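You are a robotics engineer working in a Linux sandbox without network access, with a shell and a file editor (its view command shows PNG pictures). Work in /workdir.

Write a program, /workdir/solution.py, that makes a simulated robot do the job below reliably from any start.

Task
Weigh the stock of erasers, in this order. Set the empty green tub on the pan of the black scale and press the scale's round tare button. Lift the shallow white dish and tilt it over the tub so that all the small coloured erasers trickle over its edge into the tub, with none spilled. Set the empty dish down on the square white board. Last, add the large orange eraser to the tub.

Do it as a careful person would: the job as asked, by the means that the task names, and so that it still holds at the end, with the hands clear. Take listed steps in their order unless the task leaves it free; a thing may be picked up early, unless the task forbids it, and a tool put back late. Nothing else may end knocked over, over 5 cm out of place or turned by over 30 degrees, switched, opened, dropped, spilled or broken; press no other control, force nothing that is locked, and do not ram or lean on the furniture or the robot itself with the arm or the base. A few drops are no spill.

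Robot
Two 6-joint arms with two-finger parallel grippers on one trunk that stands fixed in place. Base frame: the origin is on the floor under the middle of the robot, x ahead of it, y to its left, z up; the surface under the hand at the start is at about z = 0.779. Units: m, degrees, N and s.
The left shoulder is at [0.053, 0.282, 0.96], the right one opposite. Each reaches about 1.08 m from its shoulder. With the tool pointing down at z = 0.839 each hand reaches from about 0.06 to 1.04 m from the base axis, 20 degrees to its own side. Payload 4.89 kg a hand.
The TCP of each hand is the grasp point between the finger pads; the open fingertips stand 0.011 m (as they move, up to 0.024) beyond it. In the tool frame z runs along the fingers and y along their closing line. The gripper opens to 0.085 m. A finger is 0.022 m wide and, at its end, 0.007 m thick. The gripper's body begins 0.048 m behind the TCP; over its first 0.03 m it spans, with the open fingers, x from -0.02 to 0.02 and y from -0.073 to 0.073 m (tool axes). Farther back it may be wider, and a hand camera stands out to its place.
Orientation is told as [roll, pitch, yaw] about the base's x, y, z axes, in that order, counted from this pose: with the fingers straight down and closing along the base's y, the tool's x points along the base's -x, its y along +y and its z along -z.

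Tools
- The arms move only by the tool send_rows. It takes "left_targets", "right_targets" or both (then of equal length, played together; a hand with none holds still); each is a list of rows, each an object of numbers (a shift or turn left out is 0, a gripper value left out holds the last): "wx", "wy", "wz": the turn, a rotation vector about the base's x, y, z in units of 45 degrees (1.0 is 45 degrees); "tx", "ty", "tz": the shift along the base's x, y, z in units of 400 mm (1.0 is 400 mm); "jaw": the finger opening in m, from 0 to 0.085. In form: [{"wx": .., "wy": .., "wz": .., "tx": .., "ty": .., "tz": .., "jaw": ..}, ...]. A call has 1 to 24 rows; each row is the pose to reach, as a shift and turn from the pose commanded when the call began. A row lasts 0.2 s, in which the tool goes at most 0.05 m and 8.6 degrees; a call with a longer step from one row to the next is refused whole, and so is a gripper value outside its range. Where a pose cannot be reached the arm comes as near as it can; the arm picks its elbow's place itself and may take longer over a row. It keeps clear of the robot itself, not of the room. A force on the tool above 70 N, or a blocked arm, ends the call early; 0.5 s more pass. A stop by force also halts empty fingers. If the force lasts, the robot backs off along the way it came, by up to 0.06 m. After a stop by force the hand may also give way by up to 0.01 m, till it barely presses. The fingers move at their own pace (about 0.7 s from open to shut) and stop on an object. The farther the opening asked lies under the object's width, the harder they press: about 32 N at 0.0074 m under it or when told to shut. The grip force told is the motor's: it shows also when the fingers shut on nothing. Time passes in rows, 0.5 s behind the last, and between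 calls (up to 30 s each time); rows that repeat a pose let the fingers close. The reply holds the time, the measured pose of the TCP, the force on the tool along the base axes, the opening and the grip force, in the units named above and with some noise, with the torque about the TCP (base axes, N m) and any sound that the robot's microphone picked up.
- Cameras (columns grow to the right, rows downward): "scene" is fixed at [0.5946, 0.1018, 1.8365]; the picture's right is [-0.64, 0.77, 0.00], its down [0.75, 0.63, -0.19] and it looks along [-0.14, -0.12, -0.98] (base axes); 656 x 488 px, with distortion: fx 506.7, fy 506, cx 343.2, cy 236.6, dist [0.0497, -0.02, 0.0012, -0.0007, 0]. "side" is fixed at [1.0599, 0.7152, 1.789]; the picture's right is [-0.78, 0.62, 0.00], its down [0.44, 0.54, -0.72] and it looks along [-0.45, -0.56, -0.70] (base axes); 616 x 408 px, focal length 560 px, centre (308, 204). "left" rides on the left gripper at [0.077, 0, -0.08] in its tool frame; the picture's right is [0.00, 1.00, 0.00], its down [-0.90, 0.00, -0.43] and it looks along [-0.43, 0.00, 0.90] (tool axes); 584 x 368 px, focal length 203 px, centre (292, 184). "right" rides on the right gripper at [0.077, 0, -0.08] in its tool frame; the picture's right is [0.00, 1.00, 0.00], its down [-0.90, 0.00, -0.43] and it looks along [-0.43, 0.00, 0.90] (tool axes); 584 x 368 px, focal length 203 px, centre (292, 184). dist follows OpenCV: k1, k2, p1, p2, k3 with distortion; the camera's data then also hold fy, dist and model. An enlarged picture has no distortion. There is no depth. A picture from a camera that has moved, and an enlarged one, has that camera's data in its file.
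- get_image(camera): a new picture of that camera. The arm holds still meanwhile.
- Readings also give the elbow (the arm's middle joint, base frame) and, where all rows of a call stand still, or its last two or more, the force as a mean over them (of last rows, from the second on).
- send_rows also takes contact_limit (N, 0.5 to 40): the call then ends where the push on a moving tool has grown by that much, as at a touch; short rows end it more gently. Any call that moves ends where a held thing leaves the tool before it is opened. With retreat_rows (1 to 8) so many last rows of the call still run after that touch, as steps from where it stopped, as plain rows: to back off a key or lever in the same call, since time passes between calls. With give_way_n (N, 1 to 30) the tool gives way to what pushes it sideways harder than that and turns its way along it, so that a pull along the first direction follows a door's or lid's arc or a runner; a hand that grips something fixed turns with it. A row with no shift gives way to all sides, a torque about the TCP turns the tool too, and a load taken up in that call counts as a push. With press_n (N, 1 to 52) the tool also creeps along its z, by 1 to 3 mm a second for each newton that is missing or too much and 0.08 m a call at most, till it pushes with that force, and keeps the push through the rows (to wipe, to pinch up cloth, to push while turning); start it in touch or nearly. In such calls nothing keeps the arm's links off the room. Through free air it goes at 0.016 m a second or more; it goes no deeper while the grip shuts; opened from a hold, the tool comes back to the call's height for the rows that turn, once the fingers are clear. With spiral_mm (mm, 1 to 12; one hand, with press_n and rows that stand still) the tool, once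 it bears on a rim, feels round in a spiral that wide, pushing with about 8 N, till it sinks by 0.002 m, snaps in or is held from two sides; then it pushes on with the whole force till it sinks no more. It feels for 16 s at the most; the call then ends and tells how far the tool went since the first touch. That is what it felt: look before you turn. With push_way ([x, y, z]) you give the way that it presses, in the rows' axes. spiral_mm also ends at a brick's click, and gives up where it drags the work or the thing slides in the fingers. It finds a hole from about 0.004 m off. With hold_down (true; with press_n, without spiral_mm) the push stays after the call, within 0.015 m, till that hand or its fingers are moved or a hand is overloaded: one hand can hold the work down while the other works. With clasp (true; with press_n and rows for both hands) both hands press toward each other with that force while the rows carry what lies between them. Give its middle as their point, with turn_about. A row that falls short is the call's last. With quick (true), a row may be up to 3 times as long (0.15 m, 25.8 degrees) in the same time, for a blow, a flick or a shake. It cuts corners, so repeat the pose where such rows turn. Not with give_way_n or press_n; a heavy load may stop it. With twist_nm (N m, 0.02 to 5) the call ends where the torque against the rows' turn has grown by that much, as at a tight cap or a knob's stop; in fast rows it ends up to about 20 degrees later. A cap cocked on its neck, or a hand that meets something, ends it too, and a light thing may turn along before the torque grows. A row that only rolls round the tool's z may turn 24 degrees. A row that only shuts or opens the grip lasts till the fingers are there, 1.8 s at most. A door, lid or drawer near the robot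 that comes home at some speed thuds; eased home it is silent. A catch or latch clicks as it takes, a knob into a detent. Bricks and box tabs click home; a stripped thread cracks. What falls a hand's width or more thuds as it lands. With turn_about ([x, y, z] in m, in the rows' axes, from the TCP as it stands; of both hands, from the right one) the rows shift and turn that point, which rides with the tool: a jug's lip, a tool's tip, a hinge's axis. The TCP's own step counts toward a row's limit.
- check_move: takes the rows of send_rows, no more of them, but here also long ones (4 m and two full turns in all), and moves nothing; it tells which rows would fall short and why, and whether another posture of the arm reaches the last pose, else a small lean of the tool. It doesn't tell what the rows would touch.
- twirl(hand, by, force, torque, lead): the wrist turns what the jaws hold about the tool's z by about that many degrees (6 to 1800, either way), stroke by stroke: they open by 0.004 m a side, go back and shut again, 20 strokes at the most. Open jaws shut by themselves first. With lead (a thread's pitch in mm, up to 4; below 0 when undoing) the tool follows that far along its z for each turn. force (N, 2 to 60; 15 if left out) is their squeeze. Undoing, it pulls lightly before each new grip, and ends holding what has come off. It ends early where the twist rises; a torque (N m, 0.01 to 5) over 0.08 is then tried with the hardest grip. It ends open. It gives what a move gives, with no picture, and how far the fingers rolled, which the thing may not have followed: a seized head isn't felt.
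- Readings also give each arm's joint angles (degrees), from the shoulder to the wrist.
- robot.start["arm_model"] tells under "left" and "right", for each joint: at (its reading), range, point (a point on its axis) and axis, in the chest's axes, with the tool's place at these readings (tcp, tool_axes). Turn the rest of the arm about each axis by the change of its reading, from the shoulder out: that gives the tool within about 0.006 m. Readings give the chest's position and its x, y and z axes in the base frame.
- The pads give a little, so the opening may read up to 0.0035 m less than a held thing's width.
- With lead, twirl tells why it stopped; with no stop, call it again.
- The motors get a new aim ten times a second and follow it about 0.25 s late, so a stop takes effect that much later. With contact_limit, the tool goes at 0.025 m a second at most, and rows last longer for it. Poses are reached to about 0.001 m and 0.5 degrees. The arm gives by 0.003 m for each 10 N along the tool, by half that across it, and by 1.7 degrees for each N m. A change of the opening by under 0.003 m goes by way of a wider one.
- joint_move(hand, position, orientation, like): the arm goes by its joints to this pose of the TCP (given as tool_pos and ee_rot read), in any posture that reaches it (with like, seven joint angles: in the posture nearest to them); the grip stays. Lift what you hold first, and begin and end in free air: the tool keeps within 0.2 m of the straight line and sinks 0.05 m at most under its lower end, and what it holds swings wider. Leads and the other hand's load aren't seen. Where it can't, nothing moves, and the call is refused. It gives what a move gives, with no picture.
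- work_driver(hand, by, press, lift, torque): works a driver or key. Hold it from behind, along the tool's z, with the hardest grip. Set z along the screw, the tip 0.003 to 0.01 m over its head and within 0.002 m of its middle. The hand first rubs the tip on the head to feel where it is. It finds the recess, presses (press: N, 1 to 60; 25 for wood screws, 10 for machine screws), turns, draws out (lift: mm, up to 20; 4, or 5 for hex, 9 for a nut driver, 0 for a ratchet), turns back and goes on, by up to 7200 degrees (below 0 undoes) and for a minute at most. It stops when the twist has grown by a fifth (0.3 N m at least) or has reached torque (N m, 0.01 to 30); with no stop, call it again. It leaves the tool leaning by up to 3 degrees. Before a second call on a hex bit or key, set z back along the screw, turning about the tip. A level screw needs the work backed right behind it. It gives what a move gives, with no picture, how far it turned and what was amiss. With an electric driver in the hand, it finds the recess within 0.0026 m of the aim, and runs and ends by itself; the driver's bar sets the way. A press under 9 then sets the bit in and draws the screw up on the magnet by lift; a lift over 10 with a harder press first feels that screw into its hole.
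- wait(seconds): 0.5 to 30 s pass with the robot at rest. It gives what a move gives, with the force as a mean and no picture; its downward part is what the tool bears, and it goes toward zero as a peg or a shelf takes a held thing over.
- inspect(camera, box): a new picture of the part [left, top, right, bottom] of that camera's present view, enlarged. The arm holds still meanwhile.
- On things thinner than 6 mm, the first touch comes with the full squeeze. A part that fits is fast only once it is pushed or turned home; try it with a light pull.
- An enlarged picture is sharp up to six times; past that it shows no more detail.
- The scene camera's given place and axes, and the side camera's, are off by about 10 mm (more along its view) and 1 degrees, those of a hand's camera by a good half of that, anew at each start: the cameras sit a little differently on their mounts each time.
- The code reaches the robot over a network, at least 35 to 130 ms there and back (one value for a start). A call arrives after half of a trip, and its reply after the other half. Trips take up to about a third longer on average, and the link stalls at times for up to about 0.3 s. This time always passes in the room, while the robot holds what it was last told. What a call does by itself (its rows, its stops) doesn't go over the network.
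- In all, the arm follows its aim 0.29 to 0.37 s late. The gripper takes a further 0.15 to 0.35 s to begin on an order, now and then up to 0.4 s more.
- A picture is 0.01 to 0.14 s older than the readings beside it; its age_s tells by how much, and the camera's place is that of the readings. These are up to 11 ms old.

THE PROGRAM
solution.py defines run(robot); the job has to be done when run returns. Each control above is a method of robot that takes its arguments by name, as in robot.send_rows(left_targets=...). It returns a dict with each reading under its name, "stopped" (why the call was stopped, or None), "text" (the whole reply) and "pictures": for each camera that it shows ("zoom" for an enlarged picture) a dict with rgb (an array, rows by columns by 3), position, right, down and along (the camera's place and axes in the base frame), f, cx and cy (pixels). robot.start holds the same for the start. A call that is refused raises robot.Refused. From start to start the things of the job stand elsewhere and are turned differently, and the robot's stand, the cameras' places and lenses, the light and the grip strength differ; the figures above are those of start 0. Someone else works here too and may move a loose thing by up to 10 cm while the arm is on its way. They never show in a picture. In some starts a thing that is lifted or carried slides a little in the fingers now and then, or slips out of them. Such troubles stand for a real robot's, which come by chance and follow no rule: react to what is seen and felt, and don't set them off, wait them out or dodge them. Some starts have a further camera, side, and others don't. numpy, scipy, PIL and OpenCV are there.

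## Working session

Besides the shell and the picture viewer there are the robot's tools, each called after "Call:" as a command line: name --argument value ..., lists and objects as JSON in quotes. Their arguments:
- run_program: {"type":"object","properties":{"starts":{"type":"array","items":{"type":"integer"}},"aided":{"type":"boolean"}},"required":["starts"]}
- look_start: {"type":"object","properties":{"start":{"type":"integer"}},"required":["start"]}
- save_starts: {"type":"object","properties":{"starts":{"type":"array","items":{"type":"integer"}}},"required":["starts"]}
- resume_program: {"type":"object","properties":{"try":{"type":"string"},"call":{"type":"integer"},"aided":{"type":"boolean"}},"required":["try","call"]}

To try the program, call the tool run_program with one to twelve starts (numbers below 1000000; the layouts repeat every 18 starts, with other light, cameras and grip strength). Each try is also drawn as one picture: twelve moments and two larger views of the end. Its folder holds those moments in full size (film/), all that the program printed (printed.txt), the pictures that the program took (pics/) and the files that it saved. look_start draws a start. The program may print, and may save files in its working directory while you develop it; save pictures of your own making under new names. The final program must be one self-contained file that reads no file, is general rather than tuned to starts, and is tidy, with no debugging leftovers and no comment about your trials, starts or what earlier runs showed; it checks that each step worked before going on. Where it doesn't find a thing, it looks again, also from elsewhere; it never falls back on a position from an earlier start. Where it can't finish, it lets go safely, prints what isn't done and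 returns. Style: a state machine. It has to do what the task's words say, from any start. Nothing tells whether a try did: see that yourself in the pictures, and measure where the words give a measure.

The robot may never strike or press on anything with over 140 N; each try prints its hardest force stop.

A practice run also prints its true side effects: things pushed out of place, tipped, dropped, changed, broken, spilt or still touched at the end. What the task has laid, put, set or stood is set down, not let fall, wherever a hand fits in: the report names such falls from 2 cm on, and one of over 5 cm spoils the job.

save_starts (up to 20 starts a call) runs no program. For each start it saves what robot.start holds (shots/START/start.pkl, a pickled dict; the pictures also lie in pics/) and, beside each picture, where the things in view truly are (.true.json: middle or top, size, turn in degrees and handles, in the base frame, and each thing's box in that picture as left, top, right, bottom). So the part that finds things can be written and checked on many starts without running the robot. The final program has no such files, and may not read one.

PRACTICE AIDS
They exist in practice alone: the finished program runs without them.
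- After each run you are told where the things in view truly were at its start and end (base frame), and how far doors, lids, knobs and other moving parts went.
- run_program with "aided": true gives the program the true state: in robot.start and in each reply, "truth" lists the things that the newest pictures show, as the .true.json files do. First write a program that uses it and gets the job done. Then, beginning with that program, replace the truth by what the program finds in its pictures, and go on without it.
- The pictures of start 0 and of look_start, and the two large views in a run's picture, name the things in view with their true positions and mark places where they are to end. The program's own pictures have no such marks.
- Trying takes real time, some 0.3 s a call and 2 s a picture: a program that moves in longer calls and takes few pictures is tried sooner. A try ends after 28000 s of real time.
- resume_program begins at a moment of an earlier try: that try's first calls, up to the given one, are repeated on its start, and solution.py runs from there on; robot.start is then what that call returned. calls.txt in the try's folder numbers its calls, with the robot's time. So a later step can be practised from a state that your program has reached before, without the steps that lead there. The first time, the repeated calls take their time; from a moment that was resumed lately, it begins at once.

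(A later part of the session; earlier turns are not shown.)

Call:
run_program --starts '[0,1,5,10,14,15]' --aided true

```text
start 0: the program ran to its end; ended at 118 s after 81 calls; force stops 0; side effects: none; picture: runs/004_start0/film.png
truly, at the start (base frame, m): small parts tub middle [0.512, -0.168, 0.812], turned 53.0 degrees; kitchen scale pan top [0.658, 0.18, 0.778], turned -90.0 degrees; kitchen scale tare button middle [0.554, 0.125, 0.779], slid to -0.0 (shut 0.0, open 0.002); eraser dish middle [0.42, 0.18, 0.77], turned -90.0 degrees; small block eraser middle [0.408, 0.2, 0.768], turned -90.0 degrees; small block eraser middle [0.408, 0.16, 0.768], turned -90.0 degrees; small block eraser middle [0.434, 0.2, 0.768], turned -90.0 degrees; small block eraser middle [0.434, 0.16, 0.768], turned -90.0 degrees; square work board middle [0.611, -0.101, 0.782], turned -89.0 degrees; eraser middle [0.797, 0.152, 0.766], turned -51.0 degrees; shavings bin middle [0.41, 0.403, 0.859], turned -96.0 degrees; electric pencil sharpener middle [0.423, 0.391, 0.84], turned -96.0 degrees; small barrel plug middle [0.414, 0.337, 0.781], turned -6.0 degrees; steel ruler middle [0.403, -0.071, 0.78], turned -90.0 degrees; sharpened pencil middle [0.559, -0.055, 0.789], turned -174.0 degrees; sharpened pencil middle [0.556, -0.034, 0.789], turned -176.0 degrees
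truly, at the end (base frame, m): small parts tub middle [0.658, 0.18, 0.805], turned 75.0 degrees; kitchen scale pan top [0.658, 0.18, 0.778], turned -90.0 degrees; kitchen scale tare button middle [0.554, 0.125, 0.779], slid to -0.0 (shut 0.0, open 0.002); eraser dish middle [0.612, -0.187, 0.795], turned -155.0 degrees; small block eraser middle [0.645, 0.177, 0.786], turned -105.0 degrees; small block eraser middle [0.654, 0.21, 0.786], turned 76.0 degrees; small block eraser middle [0.671, 0.171, 0.786], turned -105.0 degrees; small block eraser middle [0.681, 0.208, 0.786], turned 75.0 degrees; square work board middle [0.612, -0.101, 0.782], turned -89.0 degrees; eraser middle [0.657, 0.18, 0.797], turned -15.0 degrees; kitchen scale middle [0.64, 0.18, 0.769], turned -90.0 degrees; unsharpened pencil middle [0.569, 0.032, 0.789], turned -176.0 degrees; unsharpened pencil middle [0.571, 0.012, 0.789], turned -177.0 degrees; unsharpened pencil middle [0.575, 0.003, 0.789], turned -177.0 degrees; unsharpened pencil middle [0.574, -0.005, 0.789], turned -177.0 degrees; unsharpened pencil middle [0.574, -0.014, 0.789], turned -177.0 degrees
truly, parts that move: kitchen scale tare button slides from 0 (shut) to 2 (open) mm: -0 at the start, -0 to 1.5 on the way, -0 at the end
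 
tilt 120
    pour small parts tub [0.658, 0.181, 0.805] 75.0 0 inhand [88. -1. 51.]
    pour eraser dish [0.656, 0.17, 0.888] 75.0 120 inhand [ 8.  0. 25.]
    pour small block eraser [0.646, 0.177, 0.786] -105.0 0 inhand [102. -12.  65.]
    pour small block eraser [0.655, 0.211, 0.786] 76.0 180 inhand [117. -11.  33.]
    pour small block eraser [0.671, 0.171, 0.786] -105.0 0 inhand [102.  14.  64.]
    pour small block eraser [0.681, 0.209, 0.786] 75.0 180 inhand [119.  14.  29.]
t=80.1  [ 1. -1.  0.] w 0.0745 31.8 
    pour small parts tub [0.658, 0.181, 0.805] 75.0 0 inhand [ 14.  -1. 118.]
    pour eraser dish [0.639, 0.104, 0.852] -105.0 0 inhand [ 8. -0. 26.]
    pour small block eraser [0.646, 0.177, 0.786] -105.0 0 inhand [ -5. -12. 123.]
    pour small block eraser [0.655, 0.211, 0.786] 76.0 180 inhand [ 15. -12. 152.]
    pour small block eraser [0.671, 0.171, 0.786] -105.0 0 inhand [ -5.  14. 123.]
    pour small block eraser [0.681, 0.209, 0.786] 75.0 180 inhand [ 18.  14. 156.]
t=83.3  [-1.  1. -1.] w 0.0745 31.8 
    dishset eraser dish [0.61, -0.184, 0.874] -155.0 1 inhand [ 7. -1. 25.]
t=85.1  [-1. -1.  1.] w 0.0745 31.7 
STOP stopped in row 9 (left hand): the force on the tool changed by as much as was asked; the commanded pose now lies on the row's line, as far along as the tool got
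t=87.4 ERR [ 0. -1.  7.] w 0.0745 31.8 
[ 0.0005 -0.0009 -0.0006]
t=88.9  [0. 0. 0.] w 0.0852 0.1 
t=90.2  [-1.  1. -1.] w 0.0852 0.0 
    dishset eraser dish [0.612, -0.187, 0.795] -155.0 0 inhand [-32.   1.  54.]
t=91.6  [-1.  0. -0.] w 0.0852 0.1 
t=96.9  [ 1. -1.  1.] w 0.0852 0.0 
t=99.3  [ 0.  1. -0.] w 0.0452 0.1 
    eraser eraser [0.797, 0.152, 0.766] -51.0 0 inhand [31. -0. 98.]
t=101.0  [ 0.  1. -0.] w 0.0452 0.1 
t=102.3  [-0. -1.  0.] w 0.0452 0.0 
t=104.0  [0. 0. 0.] w 0.0219 32.0 
t=105.7  [ 1.  0. -1.] w 0.0219 31.3 
    eraserheld eraser [0.797, 0.153, 0.855] -51.0 1 inhand [ 5. -0. 22.]
t=107.9  [-1.  0.  1.] w 0.0219 31.8 
    eraserheld eraser [0.657, 0.181, 0.857] -14.0 0 inhand [ 4. -0. 23.]
t=109.3  [-0. -1.  1.] w 0.0219 31.5 
STOP stopped in row 13 (left hand): the force on the tool changed by as much as was asked; the commanded pose now lies on the row's line, as far along as the tool got
t=112.4 ERR [ 1. -0. 10.] w 0.0219 31.4 
[ 0.0006 -0.0004  0.0104]
t=113.9  [-1. -1. -0.] w 0.0338 0.0 
t=115.8  [ 1.  0. -1.] w 0.0338 0.1 
    end eraser [0.657, 0.18, 0.797] -15.0 0 inhand [ 46.  -0. 134.]
t=117.4  [-1.  0. -0.] w 0.0854 0.1

start 1: the program ran to its end; ended at 112 s after 81 calls; force stops 0; side effects: none; picture: runs/004_start1/film.png
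truly, at the start (base frame, m): small parts tub middle [0.603, -0.198, 0.813], turned -2.0 degrees; kitchen scale pan top [0.658, 0.13, 0.778], turned -90.0 degrees; kitchen scale tare button middle [0.554, 0.075, 0.779], slid to -0.0 (shut 0.0, open 0.002); eraser dish middle [0.42, 0.13, 0.77], turned -90.0 degrees; small block eraser middle [0.408, 0.15, 0.768], turned -90.0 degrees; small block eraser middle [0.408, 0.11, 0.768], turned -90.0 degrees; small block eraser middle [0.434, 0.15, 0.768], turned -90.0 degrees; small block eraser middle [0.434, 0.11, 0.768], turned -90.0 degrees; square work board middle [0.611, -0.151, 0.782], turned -89.0 degrees; eraser middle [0.846, 0.124, 0.766], turned 30.0 degrees; sticky note middle [0.6, -0.152, 0.785], turned -84.0 degrees; sharpened pencil middle [0.559, -0.105, 0.789], turned -174.0 degrees; sharpened pencil middle [0.556, -0.084, 0.789], turned -176.0 degrees; unsharpened pencil middle [0.574, -0.064, 0.789], turned -177.0 degrees; unsharpened pencil middle [0.574, -0.056, 0.789], turned -177.0 degrees; unsharpened pencil middle [0.575, -0.047, 0.789], turned -177.0 degrees
truly, at the end (base frame, m): small parts tub middle [0.657, 0.134, 0.805], turned 71.0 degrees; kitchen scale pan top [0.658, 0.13, 0.778], turned -90.0 degrees; kitchen scale tare button middle [0.554, 0.075, 0.779], slid to -0.0 (shut 0.0, open 0.002); eraser dish middle [0.611, -0.233, 0.795], turned -155.0 degrees; small block eraser middle [0.644, 0.131, 0.786], turned -110.0 degrees; small block eraser middle [0.653, 0.16, 0.786], turned 70.0 degrees; small block eraser middle [0.669, 0.121, 0.791], turned -108.0 degrees; small block eraser middle [0.677, 0.15, 0.786], turned 72.0 degrees; square work board middle [0.611, -0.151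, 0.782], turned -89.0 degrees; eraser middle [0.655, 0.134, 0.801], turned 71.0 degrees; kitchen scale middle [0.64, 0.13, 0.769], turned -90.0 degrees; electric pencil sharpener middle [0.423, 0.341, 0.84], turned -96.0 degrees; unsharpened pencil middle [0.568, -0.018, 0.789], turned -176.0 degrees; shavings bin middle [0.41, 0.353, 0.859], turned -96.0 degrees; small barrel plug middle [0.414, 0.287, 0.781], turned -6.0 degrees; unsharpened pencil middle [0.571, -0.038, 0.789], turned -177.0 degrees
truly, parts that move: kitchen scale tare button slides from 0 (shut) to 2 (open) mm: -0 at the start, -0 to 1.5 on the way, -0 at the end; clamp lever turns from -3 (shut) to 75 (open) degrees: -0.5 at the start, -0.5 to -0.5 on the way, -0.5 at the end
heard: thud']
tilt 120
    pour small parts tub [0.656, 0.134, 0.805] 71.0 0 inhand [91. -1. 49.]
    pour eraser dish [0.652, 0.12, 0.89] 72.0 120 inhand [ 8. -0. 26.]
    pour small block eraser [0.644, 0.131, 0.791] -109.0 18 inhand [101. -11.  61.]
    pour small block eraser [0.653, 0.16, 0.786] 70.0 180 inhand [118. -12.  36.]
    pour small block eraser [0.669, 0.121, 0.791] -108.0 18 inhand [100.  16.  63.]
    pour small block eraser [0.677, 0.15, 0.786] 72.0 180 inhand [117.  14.  38.]
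t=76.1  [-1.  0. -2.] w 0.0747 42.1 
    pour small parts tub [0.656, 0.134, 0.805] 71.0 0 inhand [ 16.   1. 116.]
    pour eraser dish [0.63, 0.06, 0.849] -109.0 0 inhand [ 7.  0. 26.]
    pour small block eraser [0.644, 0.131, 0.791] -109.0 18 inhand [  1.  -9. 118.]
    pour small block eraser [0.653, 0.16, 0.786] 70.0 180 inhand [ 14. -10. 146.]
    pour small block eraser [0.669, 0.121, 0.791] -108.0 18 inhand [ -0.  18. 117.]
    pour small block eraser [0.677, 0.15, 0.786] 72.0 180 inhand [ 13.  16. 145.]
t=79.2  [ 0. -4.  1.] w 0.0747 41.7 
    dishset eraser dish [0.612, -0.24, 0.876] -155.0 0 inhand [ 7.  0. 26.]
t=80.9  [-1.  4.  0.] w 0.0747 41.3 
STOP stopped in row 7 (left hand): the force on the tool changed by as much as was asked; the commanded pose now lies on the row's line, as far along as the tool got
t=82.9 ERR [-0.  2.  8.] w 0.0747 42.2 
[-0.      0.0016  0.0002]
t=84.3  [-0.  1.  0.] w 0.0854 0.1 
t=85.5  [ 1.  1. -0.] w 0.0854 0.1 
    dishset eraser dish [0.611, -0.233, 0.795] -155.0 0 inhand [-35.   1.  54.]
t=86.8  [-2.  2.  1.] w 0.0854 0.1 
t=92.1  [ 1. -5.  0.] w 0.0854 0.0 
t=94.6  [4. 2. 1.] w 0.0854 0.1 
    eraser eraser [0.846, 0.124, 0.766] 30.0 0 inhand [30. -4. 94.]
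t=96.1  [-2.  0. -3.] w 0.0854 0.0 
t=97.3  [1. 1. 1.] w 0.0854 0.1 
t=99.5  [0. 0. 0.] w 0.0619 41.1 
t=101.2  [-1. -0. -1.] w 0.0619 41.3 
    eraserheld eraser [0.845, 0.123, 0.854] 30.0 0 inhand [ 2.  0. 19.]
t=103.5  [ 1. -1. -1.] w 0.0619 41.4 
    eraserheld eraser [0.658, 0.132, 0.855] 71.0 0 inhand [ 2. -1. 19.]
t=104.8  [-1. -1.  1.] w 0.0619 41.9 
STOP stopped in row 9 (left hand): the force on the tool changed by as much as was asked; the commanded pose now lies on the row's line, as far along as the tool got
t=107.0 ERR [ 1. -0. 19.] w 0.0619 41.3 
[ 0.0009 -0.0004  0.0194]
t=108.5  [-0.  0.  0.] w 0.0735 0.0 
t=110.3  [-3. -0.  2.] w 0.0735 0.0 
    end eraser [0.655, 0.134, 0.801] 71.0 30 inhand [ 45.   1. 137.]
t=111.8  [ 2.  4. -2.] w 0.0853 0.0

start 5: the program ran to its end; ended at 115 s after 81 calls; force stops 0; side effects: none; picture: runs/004_start5/film.png
truly, at the start (base frame, m): small parts tub middle [0.662, -0.166, 0.812], turned 6.0 degrees; kitchen scale pan top [0.758, 0.18, 0.778], turned -90.0 degrees; kitchen scale tare button middle [0.654, 0.125, 0.779], slid to -0.0 (shut 0.0, open 0.002); eraser dish middle [0.52, 0.18, 0.77], turned -90.0 degrees; small block eraser middle [0.508, 0.2, 0.768], turned -90.0 degrees; small block eraser middle [0.508, 0.16, 0.768], turned -90.0 degrees; small block eraser middle [0.534, 0.2, 0.768], turned -90.0 degrees; small block eraser middle [0.534, 0.16, 0.768], turned -90.0 degrees; square work board middle [0.711, -0.101, 0.782], turned -89.0 degrees; eraser middle [0.944, 0.14, 0.766], turned 2.0 degrees; shavings bin middle [0.51, 0.403, 0.859], turned -96.0 degrees; electric pencil sharpener middle [0.523, 0.391, 0.84], turned -96.0 degrees; small barrel plug middle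 [0.514, 0.337, 0.781], turned -6.0 degrees; steel ruler middle [0.503, -0.071, 0.78], turned -90.0 degrees; kitchen scale middle [0.74, 0.18, 0.769], turned -90.0 degrees
truly, at the end (base frame, m): small parts tub middle [0.757, 0.182, 0.805], turned 78.0 degrees; kitchen scale pan top [0.758, 0.18, 0.778], turned -90.0 degrees; kitchen scale tare button middle [0.654, 0.125, 0.779], slid to -0.0 (shut 0.0, open 0.002); eraser dish middle [0.711, -0.186, 0.795], turned -155.0 degrees; small block eraser middle [0.744, 0.175, 0.786], turned -103.0 degrees; small block eraser middle [0.752, 0.212, 0.786], turned 79.0 degrees; small block eraser middle [0.769, 0.169, 0.786], turned -103.0 degrees; small block eraser middle [0.777, 0.205, 0.786], turned 81.0 degrees; square work board middle [0.711, -0.101, 0.782], turned -89.0 degrees; eraser middle [0.757, 0.182, 0.797], turned -11.0 degrees; unsharpened pencil middle [0.669, 0.032, 0.789], turned -176.0 degrees; kitchen scale middle [0.74, 0.18, 0.769], turned -90.0 degrees; electric pencil sharpener middle [0.523, 0.391, 0.84], turned -96.0 degrees; unsharpened pencil middle [0.671, 0.012, 0.789], turned -177.0 degrees; small barrel plug middle [0.514, 0.337, 0.781], turned -6.0 degrees; shavings bin middle [0.51, 0.403, 0.859], turned -96.0 degrees
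truly, parts that move: kitchen scale tare button slides from 0 (shut) to 2 (open) mm: -0 at the start, -0 to 1.4 on the way, -0 at the end
 19.4 ['heard: thud']
tilt 120
    pour small parts tub [0.757, 0.182, 0.805] 78.0 0 inhand [89. -0. 50.]
    pour eraser dish [0.755, 0.168, 0.89] 78.0 120 inhand [ 6.  0. 26.]
    pour small block eraser [0.745, 0.175, 0.786] -103.0 0 inhand [102. -11.  66.]
    pour small block eraser [0.753, 0.212, 0.786] 80.0 180 inhand [118. -10.  32.]
    pour small block eraser [0.77, 0.17, 0.786] -103.0 0 inhand [102.  15.  66.]
    pour small block eraser [0.778, 0.205, 0.786] 81.0 180 inhand [118.  15.  34.]
t=78.6  [-1. -0. -0.] w 0.0746 19.5 
    pour small parts tub [0.757, 0.182, 0.805] 78.0 0 inhand [ 15.  -0. 117.]
    pour eraser dish [0.74, 0.104, 0.85] -102.0 0 inhand [ 6.  0. 26.]
    pour small block eraser [0.745, 0.175, 0.786] -103.0 0 inhand [ -6. -10. 120.]
    pour small block eraser [0.753, 0.212, 0.786] 80.0 180 inhand [ 16. -10. 151.]
    pour small block eraser [0.77, 0.17, 0.786] -103.0 0 inhand [ -5.  15. 121.]
    pour small block eraser [0.778, 0.205, 0.786] 81.0 180 inhand [ 15.  16. 150.]
t=81.8  [ 0. -1.  1.] w 0.0746 19.9 
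    dishset eraser dish [0.711, -0.187, 0.875] -155.0 0 inhand [ 6.  1. 26.]
t=83.6  [-0.  1. -1.] w 0.0746 20.0 
STOP stopped in row 6 (left hand): the force on the tool changed by as much as was asked; the commanded pose now lies on the row's line, as far along as the tool got
t=85.4 ERR [0. 0. 9.] w 0.0746 19.7 
[0.0003 0.0003 0.0009]
t=86.9  [0. 0. 0.] w 0.0853 0.2 
t=88.2  [ 0. -0.  0.] w 0.0853 0.0 
    dishset eraser dish [0.711, -0.186, 0.795] -155.0 0 inhand [-35.  -0.  55.]
t=89.5  [-0. -0. -1.] w 0.0853 0.0 
t=94.8  [-0.  1.  0.] w 0.0853 0.0 
t=97.0  [ 0. -0.  0.] w 0.0452 0.1 
    eraser eraser [0.944, 0.14, 0.766] 2.0 0 inhand [31. -0. 98.]
t=98.6  [ 0. -1. -0.] w 0.0452 0.1 
t=99.8  [-0.  1.  0.] w 0.0452 0.0 
t=101.5  [ 1. -1. -0.] w 0.0221 19.5 
t=103.2  [-0.  1.  0.] w 0.0221 19.3 
    eraserheld eraser [0.944, 0.141, 0.856] 2.0 0 inhand [ 4.  0. 23.]
t=105.6  [-0. -0.  1.] w 0.0221 19.0 
    eraserheld eraser [0.757, 0.181, 0.857] -12.0 1 inhand [ 4. -0. 24.]
t=106.9  [0. 0. 0.] w 0.0221 19.7 
STOP stopped in row 13 (left hand): the force on the tool changed by as much as was asked; the commanded pose now lies on the row's line, as far along as the tool got
t=110.0 ERR [ 0.  0. 11.] w 0.0221 20.1 
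[0.0003 0.0002 0.0113]
t=111.7  [-1. -0. -0.] w 0.0341 0.0 
t=113.6  [ 0. -1. -1.] w 0.0341 0.1 
    end eraser [0.757, 0.182, 0.797] -11.0 0 inhand [ 45.   1. 136.]
t=115.4  [-0.  0.  1.] w 0.0853 0.0

start 10: the program ran to its end; ended at 124 s after 81 calls; force stops 0; side effects: none; picture: runs/004_start10/film.png
truly, at the start (base frame, m): small parts tub middle [0.765, -0.185, 0.812], turned -95.0 degrees; kitchen scale pan top [0.758, 0.18, 0.778], turned -90.0 degrees; kitchen scale tare button middle [0.654, 0.125, 0.779], slid to -0.0 (shut 0.0, open 0.002); eraser dish middle [0.52, 0.18, 0.77], turned -90.0 degrees; small block eraser middle [0.508, 0.2, 0.768], turned -90.0 degrees; small block eraser middle [0.508, 0.16, 0.768], turned -90.0 degrees; small block eraser middle [0.534, 0.2, 0.768], turned -90.0 degrees; small block eraser middle [0.534, 0.16, 0.768], turned -90.0 degrees; square work board middle [0.711, -0.101, 0.782], turned -89.0 degrees; eraser middle [0.895, 0.23, 0.766], turned 88.0 degrees; shavings bin middle [0.51, 0.403, 0.859], turned -96.0 degrees; electric pencil sharpener middle [0.523, 0.391, 0.84], turned -96.0 degrees; small barrel plug middle [0.514, 0.337, 0.781], turned -6.0 degrees; sharpener lead middle [0.598, 0.472, 0.771]; steel ruler middle [0.503, -0.071, 0.78], turned -90.0 degrees
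truly, at the end (base frame, m): small parts tub middle [0.757, 0.182, 0.805], turned -102.0 degrees; kitchen scale pan top [0.758, 0.18, 0.778], turned -90.0 degrees; kitchen scale tare button middle [0.654, 0.125, 0.779], slid to -0.0 (shut 0.0, open 0.002); eraser dish middle [0.711, -0.186, 0.795], turned -155.0 degrees; small block eraser middle [0.743, 0.176, 0.786], turned -102.0 degrees; small block eraser middle [0.749, 0.208, 0.786], turned 79.0 degrees; small block eraser middle [0.768, 0.17, 0.786], turned -102.0 degrees; small block eraser middle [0.776, 0.201, 0.786], turned 80.0 degrees; square work board middle [0.711, -0.101, 0.782], turned -89.0 degrees; eraser middle [0.759, 0.182, 0.797], turned 78.0 degrees; unsharpened pencil middle [0.669, 0.032, 0.789], turned -176.0 degrees; kitchen scale middle [0.74, 0.18, 0.769], turned -90.0 degrees; electric pencil sharpener middle [0.523, 0.391, 0.84], turned -96.0 degrees; unsharpened pencil middle [0.671, 0.012, 0.789], turned -177.0 degrees; small barrel plug middle [0.514, 0.337, 0.781], turned -6.0 degrees; unsharpened pencil middle [0.675, 0.003, 0.789], turned -177.0 degrees
truly, parts that move: kitchen scale tare button slides from 0 (shut) to 2 (open) mm: -0 at the start, -0 to 1.5 on the way, -0 at the end; clamp lever turns from -3 (shut) to 75 (open) degrees: -0.5 at the start, -0.5 to -0.5 on the way, -0.5 at the end
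.6 ['heard: thud']
tilt 120
    pour small parts tub [0.757, 0.182, 0.805] -102.0 0 inhand [88. -1. 51.]
    pour eraser dish [0.755, 0.169, 0.89] 78.0 120 inhand [ 6.  0. 26.]
    pour small block eraser [0.743, 0.176, 0.786] -102.0 0 inhand [102. -13.  67.]
    pour small block eraser [0.749, 0.208, 0.786] 79.0 180 inhand [116. -14.  37.]
    pour small block eraser [0.768, 0.17, 0.786] -102.0 0 inhand [102.  13.  67.]
    pour small block eraser [0.776, 0.2, 0.786] 80.0 180 inhand [115.  14.  39.]
t=84.0  [-2. -0. -2.] w 0.0748 21.9 
    pour small parts tub [0.757, 0.182, 0.805] -102.0 0 inhand [ 17.   2. 116.]
    pour eraser dish [0.739, 0.104, 0.849] -102.0 0 inhand [ 7.  0. 26.]
    pour small block eraser [0.743, 0.176, 0.786] -102.0 0 inhand [ -4. -11. 120.]
    pour small block eraser [0.749, 0.208, 0.786] 79.0 180 inhand [ 15. -12. 147.]
    pour small block eraser [0.768, 0.17, 0.786] -102.0 0 inhand [ -4.  15. 120.]
    pour small block eraser [0.776, 0.2, 0.786] 80.0 180 inhand [ 14.  17. 145.]
t=88.2  [ 2. -0.  2.] w 0.0748 21.8 
    dishset eraser dish [0.712, -0.186, 0.877] -154.0 1 inhand [ 7. -0. 25.]
t=90.3  [-0. -1. -0.] w 0.0748 21.8 
STOP stopped in row 7 (left hand): the force on the tool changed by as much as was asked; the commanded pose now lies on the row's line, as far along as the tool got
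t=92.4 ERR [0. 1. 8.] w 0.0748 21.8 
[0.0003 0.0006 0.0005]
t=93.9  [ 0. -0. -0.] w 0.0852 0.0 
t=95.3  [ 0. -1. -1.] w 0.0852 0.1 
    dishset eraser dish [0.711, -0.186, 0.795] -155.0 0 inhand [-34.  -0.  54.]
t=96.8  [-1.  0. -0.] w 0.0852 0.1 
t=102.1  [-1.  0.  1.] w 0.0852 0.0 
t=104.4  [ 3.  1. -1.] w 0.0852 0.2 
    eraser eraser [0.895, 0.23, 0.766] 88.0 0 inhand [31. -2. 91.]
t=106.0  [ 0. -0.  1.] w 0.0852 0.0 
t=107.8  [-1. -0.  1.] w 0.0852 0.0 
t=110.2  [-0.  0. -0.] w 0.062 21.7 
t=112.0  [-1. -1.  0.] w 0.062 21.6 
    eraserheld eraser [0.895, 0.229, 0.855] 88.0 0 inhand [ 1. -0. 19.]
t=114.0  [ 1. -1. -1.] w 0.062 21.5 
    eraserheld eraser [0.759, 0.181, 0.855] 77.0 0 inhand [ 1. -0. 19.]
t=115.5  [-1.  1.  0.] w 0.062 21.6 
STOP stopped in row 13 (left hand): the force on the tool changed by as much as was asked; the commanded pose now lies on the row's line, as far along as the tool got
t=118.8 ERR [ 1.  0. 11.] w 0.062 21.6 
[0.0007 0.0002 0.0107]
t=120.3  [0. 0. 0.] w 0.0738 0.0 
t=122.3  [-1. -0. -0.] w 0.0738 0.1 
    end eraser [0.759, 0.182, 0.797] 78.0 0 inhand [ 41.   1. 131.]
t=124.2  [1. 2. 2.] w 0.0851 0.0

start 14: the program ran to its end; ended at 117 s after 81 calls; force stops 0; side effects: tray pencil was pushed out of place; tray pencil was pushed out of place; picture: runs/004_start14/film.png
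truly, at the start (base frame, m): small parts tub middle [0.653, -0.155, 0.812], turned -33.0 degrees; kitchen scale pan top [0.758, 0.23, 0.778], turned -90.0 degrees; kitchen scale tare button middle [0.654, 0.175, 0.779], slid to -0.0 (shut 0.0, open 0.002); eraser dish middle [0.52, 0.23, 0.77], turned -90.0 degrees; small block eraser middle [0.508, 0.25, 0.768], turned -90.0 degrees; small block eraser middle [0.508, 0.21, 0.768], turned -90.0 degrees; small block eraser middle [0.534, 0.25, 0.768], turned -90.0 degrees; small block eraser middle [0.534, 0.21, 0.768], turned -90.0 degrees; square work board middle [0.711, -0.051, 0.782], turned -89.0 degrees; eraser middle [0.933, 0.166, 0.766], turned 170.0 degrees; shavings bin middle [0.51, 0.453, 0.859], turned -96.0 degrees; electric pencil sharpener middle [0.523, 0.441, 0.84], turned -96.0 degrees; small barrel plug middle [0.514, 0.387, 0.781], turned -6.0 degrees; unsharpened pencil middle [0.669, 0.082, 0.789], turned -176.0 degrees; unsharpened pencil middle [0.671, 0.062, 0.789], turned -177.0 degrees; unsharpened pencil middle [0.675, 0.053, 0.789], turned -177.0 degrees
truly, at the end (base frame, m): small parts tub middle [0.761, 0.232, 0.805], turned -98.0 degrees; kitchen scale pan top [0.758, 0.23, 0.778], turned -90.0 degrees; kitchen scale tare button middle [0.654, 0.175, 0.779], slid to -0.0 (shut 0.0, open 0.002); eraser dish middle [0.712, -0.136, 0.795], turned -155.0 degrees; small block eraser middle [0.748, 0.225, 0.786], turned -98.0 degrees; small block eraser middle [0.752, 0.256, 0.786], turned 81.0 degrees; small block eraser middle [0.774, 0.219, 0.786], turned -99.0 degrees; small block eraser middle [0.777, 0.241, 0.797], turned 71.0 degrees; square work board middle [0.711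, -0.051, 0.782], turned -89.0 degrees; eraser middle [0.932, 0.156, 0.766], turned 173.0 degrees; unsharpened pencil middle [0.669, 0.082, 0.789], turned -176.0 degrees; unsharpened pencil middle [0.671, 0.062, 0.789], turned -177.0 degrees; unsharpened pencil middle [0.675, 0.053, 0.789], turned -177.0 degrees; unsharpened pencil middle [0.674, 0.044, 0.789], turned -177.0 degrees; unsharpened pencil middle [0.674, 0.036, 0.789], turned -177.0 degrees; kitchen scale middle [0.74, 0.23, 0.769], turned -90.0 degrees
truly, parts that move: kitchen scale tare button slides from 0 (shut) to 2 (open) mm: -0 at the start, -0 to 1.5 on the way, -0 at the end
ll block eraser [0.748, 0.225, 0.786] -98.0 0 inhand [102. -13.  68.]
    pour small block eraser [0.752, 0.256, 0.786] 81.0 180 inhand [115. -13.  39.]
    pour small block eraser [0.773, 0.219, 0.786] -99.0 0 inhand [101.  13.  70.]
    pour small block eraser [0.776, 0.236, 0.798] -99.0 70 inhand [97. 14. 49.]
t=81.4  [ 0. -1.  1.] w 0.0746 24.8 
    pour small parts tub [0.761, 0.232, 0.805] -98.0 0 inhand [ 15.  -0. 118.]
    pour eraser dish [0.75, 0.153, 0.85] -98.0 0 inhand [ 6.  0. 27.]
    pour small block eraser [0.748, 0.225, 0.786] -98.0 0 inhand [ -5. -12. 122.]
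    pour small block eraser [0.752, 0.256, 0.786] 81.0 180 inhand [ 13. -12. 147.]
    pour small block eraser [0.773, 0.219, 0.786] -99.0 0 inhand [ -7.  14. 120.]
    pour small block eraser [0.776, 0.236, 0.798] -99.0 70 inhand [ 13.  14. 127.]
t=84.6  [-0.  1. -2.] w 0.0746 24.7 
    dishset eraser dish [0.711, -0.135, 0.871] -154.0 0 inhand [ 5. -0. 27.]
t=86.4  [-0. -1.  1.] w 0.0746 25.0 
STOP stopped in row 7 (left hand): the force on the tool changed by as much as was asked; the commanded pose now lies on the row's line, as far along as the tool got
t=88.3 ERR [-0. -0. 10.] w 0.0746 25.0 
[-0.0001 -0.0003  0.0017]
t=89.8  [0. 0. 0.] w 0.0853 0.2 
t=91.1  [ 1.  0. -0.] w 0.0853 0.1 
    dishset eraser dish [0.712, -0.136, 0.795] -155.0 0 inhand [-35.  -0.  55.]
t=92.5  [-2.  2. -1.] w 0.0853 0.0 
t=97.8  [ 1. -2.  0.] w 0.0853 0.0 
t=100.1  [1. 1. 1.] w 0.045 0.1 
    eraser eraser [0.933, 0.166, 0.766] 170.0 0 inhand [32. -1. 98.]
t=101.6  [-0. -0.  3.] w 0.0464 0.1 
STOP stopped in row 4 (left hand): the force on the tool changed by as much as was asked; the commanded pose now lies on the row's line, as far along as the tool got
t=103.0 ERR [-0.  0.  9.] w 0.0464 0.1 
t=104.7  [-0. -2.  1.] w 0.0 20.4 ['heard: thud']
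t=106.4  [ 1.  2. -0.] w 0.0 19.9 
    eraserheld eraser [0.932, 0.156, 0.766] 173.0 0 inhand [ 34. -12. 107.]
t=108.7  [-1. -1. -1.] w 0.0 20.4 
    eraserheld eraser [0.932, 0.156, 0.766] 173.0 0 inhand [-135.  -49.  169.]
t=110.1  [1. 0. 1.] w 0.0 20.9 
STOP stopped in row 6 (left hand): the force on the tool changed by as much as was asked; the commanded pose now lies on the row's line, as far along as the tool got
t=111.8 ERR [-0.  1. 25.] w 0.0 20.7 
[-0.      0.0005  0.025 ]
t=113.3  [-0.  1.  0.] w 0.0119 0.1 
t=115.2  [ 0. -1. -1.] w 0.0119 0.1 
    end eraser [0.932, 0.156, 0.766] 173.0 0 inhand [-109.  -54.  238.]
t=116.9  [-3.  0.  1.] w 0.0851 0.1

start 15: the program ran to its end; ended at 123 s after 81 calls; force stops 0; side effects: none; picture: runs/004_start15/film.png
truly, at the start (base frame, m): small parts tub middle [0.718, -0.25, 0.812], turned -48.0 degrees; kitchen scale pan top [0.758, 0.13, 0.778], turned -90.0 degrees; kitchen scale tare button middle [0.654, 0.075, 0.779], slid to -0.0 (shut 0.0, open 0.002); eraser dish middle [0.52, 0.13, 0.77], turned -90.0 degrees; small block eraser middle [0.508, 0.15, 0.768], turned -90.0 degrees; small block eraser middle [0.508, 0.11, 0.768], turned -90.0 degrees; small block eraser middle [0.534, 0.15, 0.768], turned -90.0 degrees; small block eraser middle [0.534, 0.11, 0.768], turned -90.0 degrees; square work board middle [0.711, -0.151, 0.782], turned -89.0 degrees; eraser middle [0.957, 0.157, 0.766], turned -97.0 degrees; shavings bin middle [0.51, 0.353, 0.859], turned -96.0 degrees; steel ruler middle [0.503, -0.121, 0.78], turned -90.0 degrees; electric pencil sharpener middle [0.523, 0.341, 0.84], turned -96.0 degrees; sharpened pencil middle [0.659, -0.105, 0.789], turned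 -174.0 degrees
truly, at the end (base frame, m): small parts tub middle [0.712, 0.146, 0.805], turned -106.0 degrees; kitchen scale pan top [0.758, 0.13, 0.778], turned -90.0 degrees; kitchen scale tare button middle [0.654, 0.075, 0.779], slid to -0.0 (shut 0.0, open 0.002); eraser dish middle [0.52, 0.128, 0.77], turned -90.0 degrees; small block eraser middle [0.507, 0.149, 0.768], turned -91.0 degrees; small block eraser middle [0.508, 0.108, 0.768], turned -90.0 degrees; small block eraser middle [0.533, 0.148, 0.768], turned -90.0 degrees; small block eraser middle [0.533, 0.108, 0.768], turned -91.0 degrees; square work board middle [0.711, -0.151, 0.782], turned -89.0 degrees; eraser middle [0.712, 0.146, 0.788], turned -106.0 degrees; electric pencil sharpener middle [0.523, 0.341, 0.84], turned -96.0 degrees; shavings bin middle [0.51, 0.353, 0.859], turned -96.0 degrees; small barrel plug middle [0.514, 0.287, 0.781], turned -6.0 degrees; kitchen scale middle [0.74, 0.13, 0.769], turned -90.0 degrees; unsharpened pencil middle [0.668, -0.018, 0.789], turned -176.0 degrees; unsharpened pencil middle [0.671, -0.038, 0.789], turned -177.0 degrees
truly, parts that move: kitchen scale tare button slides from 0 (shut) to 2 (open) mm: -0 at the start, -0 to 1.5 on the way, -0 at the end; clamp lever turns from -3 (shut) to 75 (open) degrees: -0.5 at the start, -0.5 to -0.5 on the way, -0.5 at the end
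rts tub [0.712, 0.145, 0.805] -106.0 0 inhand [ 89. -49.  48.]
    pour eraser dish [0.52, 0.128, 0.77] -90.0 0 inhand [  93. -229.  124.]
    pour small block eraser [0.507, 0.149, 0.768] -91.0 0 inhand [ 101. -248.  110.]
    pour small block eraser [0.508, 0.108, 0.768] -90.0 0 inhand [  85. -236.  145.]
    pour small block eraser [0.533, 0.148, 0.768] -90.0 0 inhand [ 104. -222.  104.]
    pour small block eraser [0.533, 0.108, 0.768] -91.0 0 inhand [  88. -212.  139.]
t=83.0  [ 0. -0.  0.] w 0.0603 0.1 
    pour small parts tub [0.712, 0.145, 0.805] -106.0 0 inhand [ 16. -50. 118.]
    pour eraser dish [0.52, 0.128, 0.77] -90.0 0 inhand [ -51. -231.   83.]
    pour small block eraser [0.507, 0.149, 0.768] -91.0 0 inhand [ -43. -249.   98.]
    pour small block eraser [0.508, 0.108, 0.768] -90.0 0 inhand [ -66. -237.   66.]
    pour small block eraser [0.533, 0.148, 0.768] -90.0 0 inhand [ -40. -223.  103.]
    pour small block eraser [0.533, 0.108, 0.768] -91.0 0 inhand [ -62. -213.   71.]
t=86.2  [ 0. -0.  0.] w 0.0603 0.0 
    dishset eraser dish [0.52, 0.128, 0.77] -90.0 0 inhand [ -90. -411.   72.]
t=88.1  [ 0.  1. -0.] w 0.0603 0.0 
STOP stopped in row 7 (left hand): the force on the tool changed by as much as was asked; the commanded pose now lies on the row's line, as far along as the tool got
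t=90.0 ERR [-1.  1.  9.] w 0.0603 0.0 
[-0.0006  0.0008  0.0008]
t=91.5  [0. 0. 0.] w 0.0847 0.1 
t=92.9  [-0. -1. -1.] w 0.0847 0.1 
    dishset eraser dish [0.52, 0.128, 0.77] -90.0 0 inhand [ -67. -410.   50.]
t=94.3  [ 0. -0.  1.] w 0.0847 0.1 
t=99.8  [-0.  0. -0.] w 0.0847 0.0 
t=102.3  [1. 0. 0.] w 0.0847 0.1 
    eraser eraser [0.957, 0.157, 0.766] -97.0 0 inhand [30. -0. 93.]
t=103.9  [-1. -0.  1.] w 0.0847 0.0 
t=105.4  [0. 0. 0.] w 0.0847 0.0 
t=107.8  [-0.  0.  0.] w 0.0622 33.9 
t=109.6  [ 0.  0. -1.] w 0.0622 33.5 
    eraserheld eraser [0.957, 0.157, 0.855] -97.0 0 inhand [ 2. -0. 17.]
t=112.4  [-0. -0.  0.] w 0.0622 34.2 
    eraserheld eraser [0.711, 0.145, 0.857] -106.0 0 inhand [ 3.  0. 18.]
t=113.9  [-0.  0.  0.] w 0.0622 33.3 
STOP stopped in row 14 (left hand): the force on the tool changed by as much as was asked; the commanded pose now lies on the row's line, as far along as the tool got
t=117.3 ERR [ 1. -0.  8.] w 0.0622 33.3 
[ 0.0006 -0.0002  0.0083]
t=119.2  [-0.  1.  0.] w 0.0749 0.0 
t=121.2  [ 0. -0.  0.] w 0.0749 0.0 
    end eraser [0.712, 0.146, 0.788] -106.0 0 inhand [ 47.   0. 137.]
t=122.8  [-0.  1. -1.] w 0.085 0.1
```

```bash
cd /workdir; sed -n 9,58p runs/004_start15/printed.txt | cut -c1-150; for s in 0 1 5 10 14; do echo == $s; grep -E "^    (tub|dish |dishheld)" runs/004_start$s/printed.txt| cut -c1-100; done; ls runs/004_start15
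```

```text
t=25.5  [-0. -1. -0.] w 0.0851 0.0 
t=28.5  [ 0. -0.  0.] w 0.0457 0.1 
    tub small parts tub [0.718, -0.25, 0.812] -48.0 0 inhand [ 40. -33.  87.]
t=30.1  [-1.  0. -1.] w 0.0457 0.1 
t=32.1  [0. 0. 0.] w 0.003 27.9 
t=33.4  [ 0.  1. -1.] w 0.003 28.5 
    tubheld small parts tub [0.72, -0.249, 0.841] -48.0 1 inhand [ 10. -38.  23.]
t=37.1  [-0. -0.  0.] w 0.003 29.4 
    tubheld small parts tub [0.759, 0.128, 0.843] -105.0 1 inhand [ 10. -38.  23.]
t=38.5  [-1.  0.  1.] w 0.003 29.2 
STOP stopped in row 8 (left hand): the force on the tool changed by as much as was asked; the commanded pose now lies on the row's line, as far along 
t=40.7 ERR [ 0. -0.  8.] w 0.003 28.7 
[ 0.0004 -0.0003 -0.0003]
t=42.4  [-0.  1.  0.] w 0.0302 0.1 
t=44.0  [-1. -1. -0.] w 0.0302 0.0 
    tubset small parts tub [0.759, 0.129, 0.805] -106.0 0 inhand [ 44. -30.  95.]
t=48.0  [1. 1. 0.] w 0.0 27.3 
t=49.6  [-1. -0.  0.] w 0.0 27.9 
STOP stopped in row 11 (left hand): the force on the tool changed by as much as was asked; the commanded pose now lies on the row's line, as far along
t=52.4 ERR [ 0. -0.  6.] w 0.0 23.8 ['heard: click']
[0.654  0.0747 0.8029]
t=53.9  [ 1.  0. -1.] w 0.0 27.4 
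t=58.0  [-0.  0. -1.] w 0.0848 0.0 
t=59.5  [1. 0. 0.] w 0.0848 0.1 
    dish eraser dish [0.52, 0.13, 0.77] -90.0 0 inhand [-5. -1. 70.]
t=60.7  [-0. -0. -0.] w 0.0848 0.1 
t=62.4  [-0.  0.  0.] w 0.0848 0.0 
t=64.0  [-0. -0.  0.] w 0.0748 33.5 
    dishheld eraser dish [0.52, 0.13, 0.77] -90.0 0 inhand [ 6.  0. 26.]
STOP stopped in row 6 (left hand): the held thing left the tool; the commanded pose is now the measured one
t=66.1 ERR [ 0.  0. -9.] w 0.0603 0.1 
    dishheld eraser dish [0.52, 0.128, 0.77] -90.0 0 inhand [-57.  -1.  67.]
t=68.7  [-0.  0. -0.] w 0.0603 0.1 
    dishheld eraser dish [0.52, 0.128, 0.77] -90.0 0 inhand [ -51. -230.   83.]
t=72.0  [-0. -1.  0.] w 0.0603 0.0 
tilt 60
    pour small parts tub [0.712, 0.145, 0.805] -106.0 0 inhand [ 78. -50. 104.]
    pour eraser dish [0.52, 0.128, 0.77] -90.0 0 inhand [  13. -231.  144.]
    pour small block eraser [0.507, 0.149, 0.768] -91.0 0 inhand [  30. -249.  145.]
    pour small block eraser [0.508, 0.108, 0.768] -90.0 0 inhand [  -9. -237.  148.]
    pour small block eraser [0.533, 0.148, 0.768] -90.0 0 inhand [  36. -223.  144.]
    pour small block eraser [0.533, 0.108, 0.768] -91.0 0 inhand [  -2. -213.  147.]
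t=75.2  [0. 0. 0.] w 0.0603 0.0 
tilt 90
    pour small parts tub [0.712, 0.145, 0.805] -106.0 0 inhand [ 90. -50.  73.]
    pour eraser dish [0.52, 0.128, 0.77] -90.0 0 inhand [  54. -230.  141.]
    pour small block eraser [0.507, 0.149, 0.768] -91.0 0 inhand [  69. -248.  133.]
    pour small block eraser [0.508, 0.108, 0.768] -90.0 0 inhand [  37. -236.  156.]
    pour small block eraser [0.533, 0.148, 0.768] -90.0 0 inhand [  74. -223.  130.]
    pour small block eraser [0.533, 0.108, 0.768] -91.0 0 inhand [  42. -212.  152.]
== 0
    tub small parts tub [0.512, -0.168, 0.812] 53.0 0 inhand [ 40. -47.  88.]
    tubheld small parts tub [0.512, -0.165, 0.84] 53.0 1 inhand [ 12. -53.  26.]
    tubheld small parts tub [0.658, 0.181, 0.839] 75.0 1 inhand [ 12. -53.  26.]
    tubset small parts tub [0.658, 0.18, 0.805] 75.0 0 inhand [ 46. -47.  97.]
    dish eraser dish [0.42, 0.18, 0.77] -90.0 0 inhand [-5. -1. 72.]
    dishheld eraser dish [0.419, 0.18, 0.77] -90.0 0 inhand [ 7. -0. 25.]
    dishheld eraser dish [0.42, 0.18, 0.856] -90.0 0 inhand [ 7.  0. 26.]
    dishheld eraser dish [0.639, 0.104, 0.85] -105.0 1 inhand [ 8.  0. 25.]
== 1
    tub small parts tub [0.603, -0.198, 0.813] -2.0 0 inhand [ 38. -47.  90.]
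    tubheld small parts tub [0.604, -0.195, 0.842] -2.0 1 inhand [ 15. -53.  22.]
    tubheld small parts tub [0.655, 0.132, 0.844] 71.0 1 inhand [ 15. -53.  22.]
    tubset small parts tub [0.656, 0.133, 0.805] 71.0 0 inhand [ 46. -47.  94.]
    dish eraser dish [0.42, 0.13, 0.77] -90.0 0 inhand [-6.  2. 71.]
    dishheld eraser dish [0.42, 0.13, 0.77] -90.0 0 inhand [ 7. -0. 26.]
    dishheld eraser dish [0.419, 0.13, 0.855] -91.0 0 inhand [ 7. -0. 26.]
    dishheld eraser dish [0.632, 0.062, 0.847] -109.0 0 inhand [ 7.  1. 27.]
== 5
    tub small parts tub [0.662, -0.166, 0.812] 6.0 0 inhand [ 41. -46.  88.]
    tubheld small parts tub [0.663, -0.165, 0.842] 6.0 1 inhand [ 12. -53.  24.]
    tubheld small parts tub [0.759, 0.18, 0.836] 78.0 6 inhand [ 14. -53.  32.]
    tubset small parts tub [0.757, 0.181, 0.805] 78.0 0 inhand [ 48. -46. 101.]
    dish eraser dish [0.52, 0.18, 0.77] -90.0 0 inhand [-5.  0. 70.]
    dishheld eraser dish [0.52, 0.18, 0.77] -90.0 0 inhand [ 6. -0. 26.]
    dishheld eraser dish [0.521, 0.179, 0.854] -90.0 0 inhand [ 6.  1. 26.]
    dishheld eraser dish [0.74, 0.105, 0.85] -102.0 0 inhand [ 6.  0. 27.]
== 10
    tub small parts tub [0.765, -0.185, 0.812] -95.0 0 inhand [ 40. -49.  90.]
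    tubheld small parts tub [0.764, -0.183, 0.844] -95.0 1 inhand [ 11. -53.  23.]
    tubheld small parts tub [0.759, 0.182, 0.844] -102.0 1 inhand [ 12. -53.  23.]
    tubset small parts tub [0.757, 0.181, 0.805] -102.0 0 inhand [ 45. -45.  95.]
    dish eraser dish [0.52, 0.18, 0.77] -90.0 0 inhand [-4. -1. 71.]
    dishheld eraser dish [0.52, 0.18, 0.77] -90.0 0 inhand [ 6.  0. 26.]
    dishheld eraser dish [0.52, 0.179, 0.854] -90.0 0 inhand [ 7. -0. 26.]
    dishheld eraser dish [0.742, 0.105, 0.851] -102.0 0 inhand [ 6.  0. 27.]
== 14
    tub small parts tub [0.653, -0.155, 0.812] -33.0 0 inhand [ 39. -32.  87.]
    tubheld small parts tub [0.652, -0.152, 0.843] -33.0 1 inhand [ 12. -37.  22.]
    tubheld small parts tub [0.759, 0.233, 0.841] -98.0 1 inhand [ 13. -37.  22.]
    tubset small parts tub [0.761, 0.231, 0.805] -98.0 0 inhand [ 48. -29.  97.]
    dish eraser dish [0.52, 0.23, 0.77] -90.0 0 inhand [-4. -1. 70.]
    dishheld eraser dish [0.521, 0.23, 0.77] -90.0 0 inhand [ 6. -0. 27.]
    dishheld eraser dish [0.52, 0.23, 0.852] -90.0 0 inhand [ 6.  0. 28.]
    dishheld eraser dish [0.751, 0.153, 0.85] -98.0 0 inhand [ 6. -0. 27.]
calls.txt
film
film.png
log.pkl
pics
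printed.txt
solution.py
```

```bash
cd /workdir; python3 - <<'E'
import pickle
L=pickle.load(open('runs/004_start15/log.pkl','rb'))
for i,l in enumerate(L[:21]):
    t={x['name']:x for x in l['truth']}
    print(i,l['tag'],l['last']['clock'],l['last']['left_tool_pos'],[ (t[n]['centre'],t[n]['yaw']) if n in t else None for n in ('small parts tub',)])
E
python3 - <<'E'
import pickle,cv2,numpy as np
L=pickle.load(open('/workdir/runs/004_start14/log.pkl','rb'))
ims=[l['pic']['rgb'] for l in L if l['tag'] in('eraser',)][:2]
L=pickle.load(open('/workdir/runs/004_start15/log.pkl','rb'))
ims+=[L[i]['pic']['rgb'] for i in (13,14,16,17)]
cv2.imwrite('/workdir/v/a.png',np.vstack([np.hstack(ims[:3]),np.hstack(ims[3:])])[:,:,::-1])
E
```

```text
0 survey 4.5 [0.4401, 0.1772, 1.2216] [([0.718, -0.25, 0.812], -48.0)]
1 survey 6.7 [0.6002, 0.0001, 1.2003] [([0.718, -0.25, 0.812], -48.0)]
2 survey 8.7 [0.6002, 0.0998, 1.0195] [([0.718, -0.25, 0.812], -48.0)]
3 survey 11.7 [0.5996, 0.1, 1.0202] [([0.718, -0.25, 0.812], -48.0)]
4 survey 16.7 [0.6, 0.1001, 1.0204] [([0.718, -0.25, 0.812], -48.0)]
5 survey 18.1 [0.5003, 0.05, 1.0002] [([0.718, -0.25, 0.812], -48.0)]
6 survey 21.9 [0.62, 0.1003, 0.9999] [([0.718, -0.25, 0.812], -48.0)]
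7 survey 25.5 [0.6196, 0.0994, 0.9995] [([0.718, -0.25, 0.812], -48.0)]
8 tub 28.5 [0.7492, -0.2225, 0.9044] [([0.718, -0.25, 0.812], -48.0)]
9 tubheld 33.4 [0.7492, -0.2217, 0.8627] [([0.72, -0.249, 0.841], -48.0)]
10 tubheld 37.1 [0.7979, 0.1186, 0.8644] [([0.759, 0.128, 0.843], -105.0)]
11 tubset 44.0 [0.7974, 0.1188, 0.9065] [([0.759, 0.129, 0.805], -106.0)]
12 tare 48.0 [0.6554, 0.0756, 0.889] [([0.759, 0.129, 0.805], -106.0)]
13 tare 53.9 [0.6546, 0.075, 0.8882] [([0.759, 0.129, 0.805], -106.0)]
14 dish 59.5 [0.5206, 0.0754, 0.8144] [([0.759, 0.129, 0.805], -106.0)]
15 dishheld 64.0 [0.5198, 0.1051, 0.7794] [([0.759, 0.129, 0.805], -106.0)]
16 dishheld 66.1 [0.5205, 0.1053, 0.855] [([0.759, 0.129, 0.805], -106.0)]
17 dishheld 68.7 [0.7311, 0.0302, 0.8596] [([0.712, 0.145, 0.805], -106.0)]
18 pour 72.0 [0.7411, 0.0643, 0.9155] [([0.712, 0.145, 0.805], -106.0)]
19 pour 75.2 [0.7516, 0.1011, 0.9162] [([0.712, 0.145, 0.805], -106.0)]
20 pour 78.4 [0.7607, 0.1375, 0.9062] [([0.712, 0.145, 0.805], -106.0)]
```

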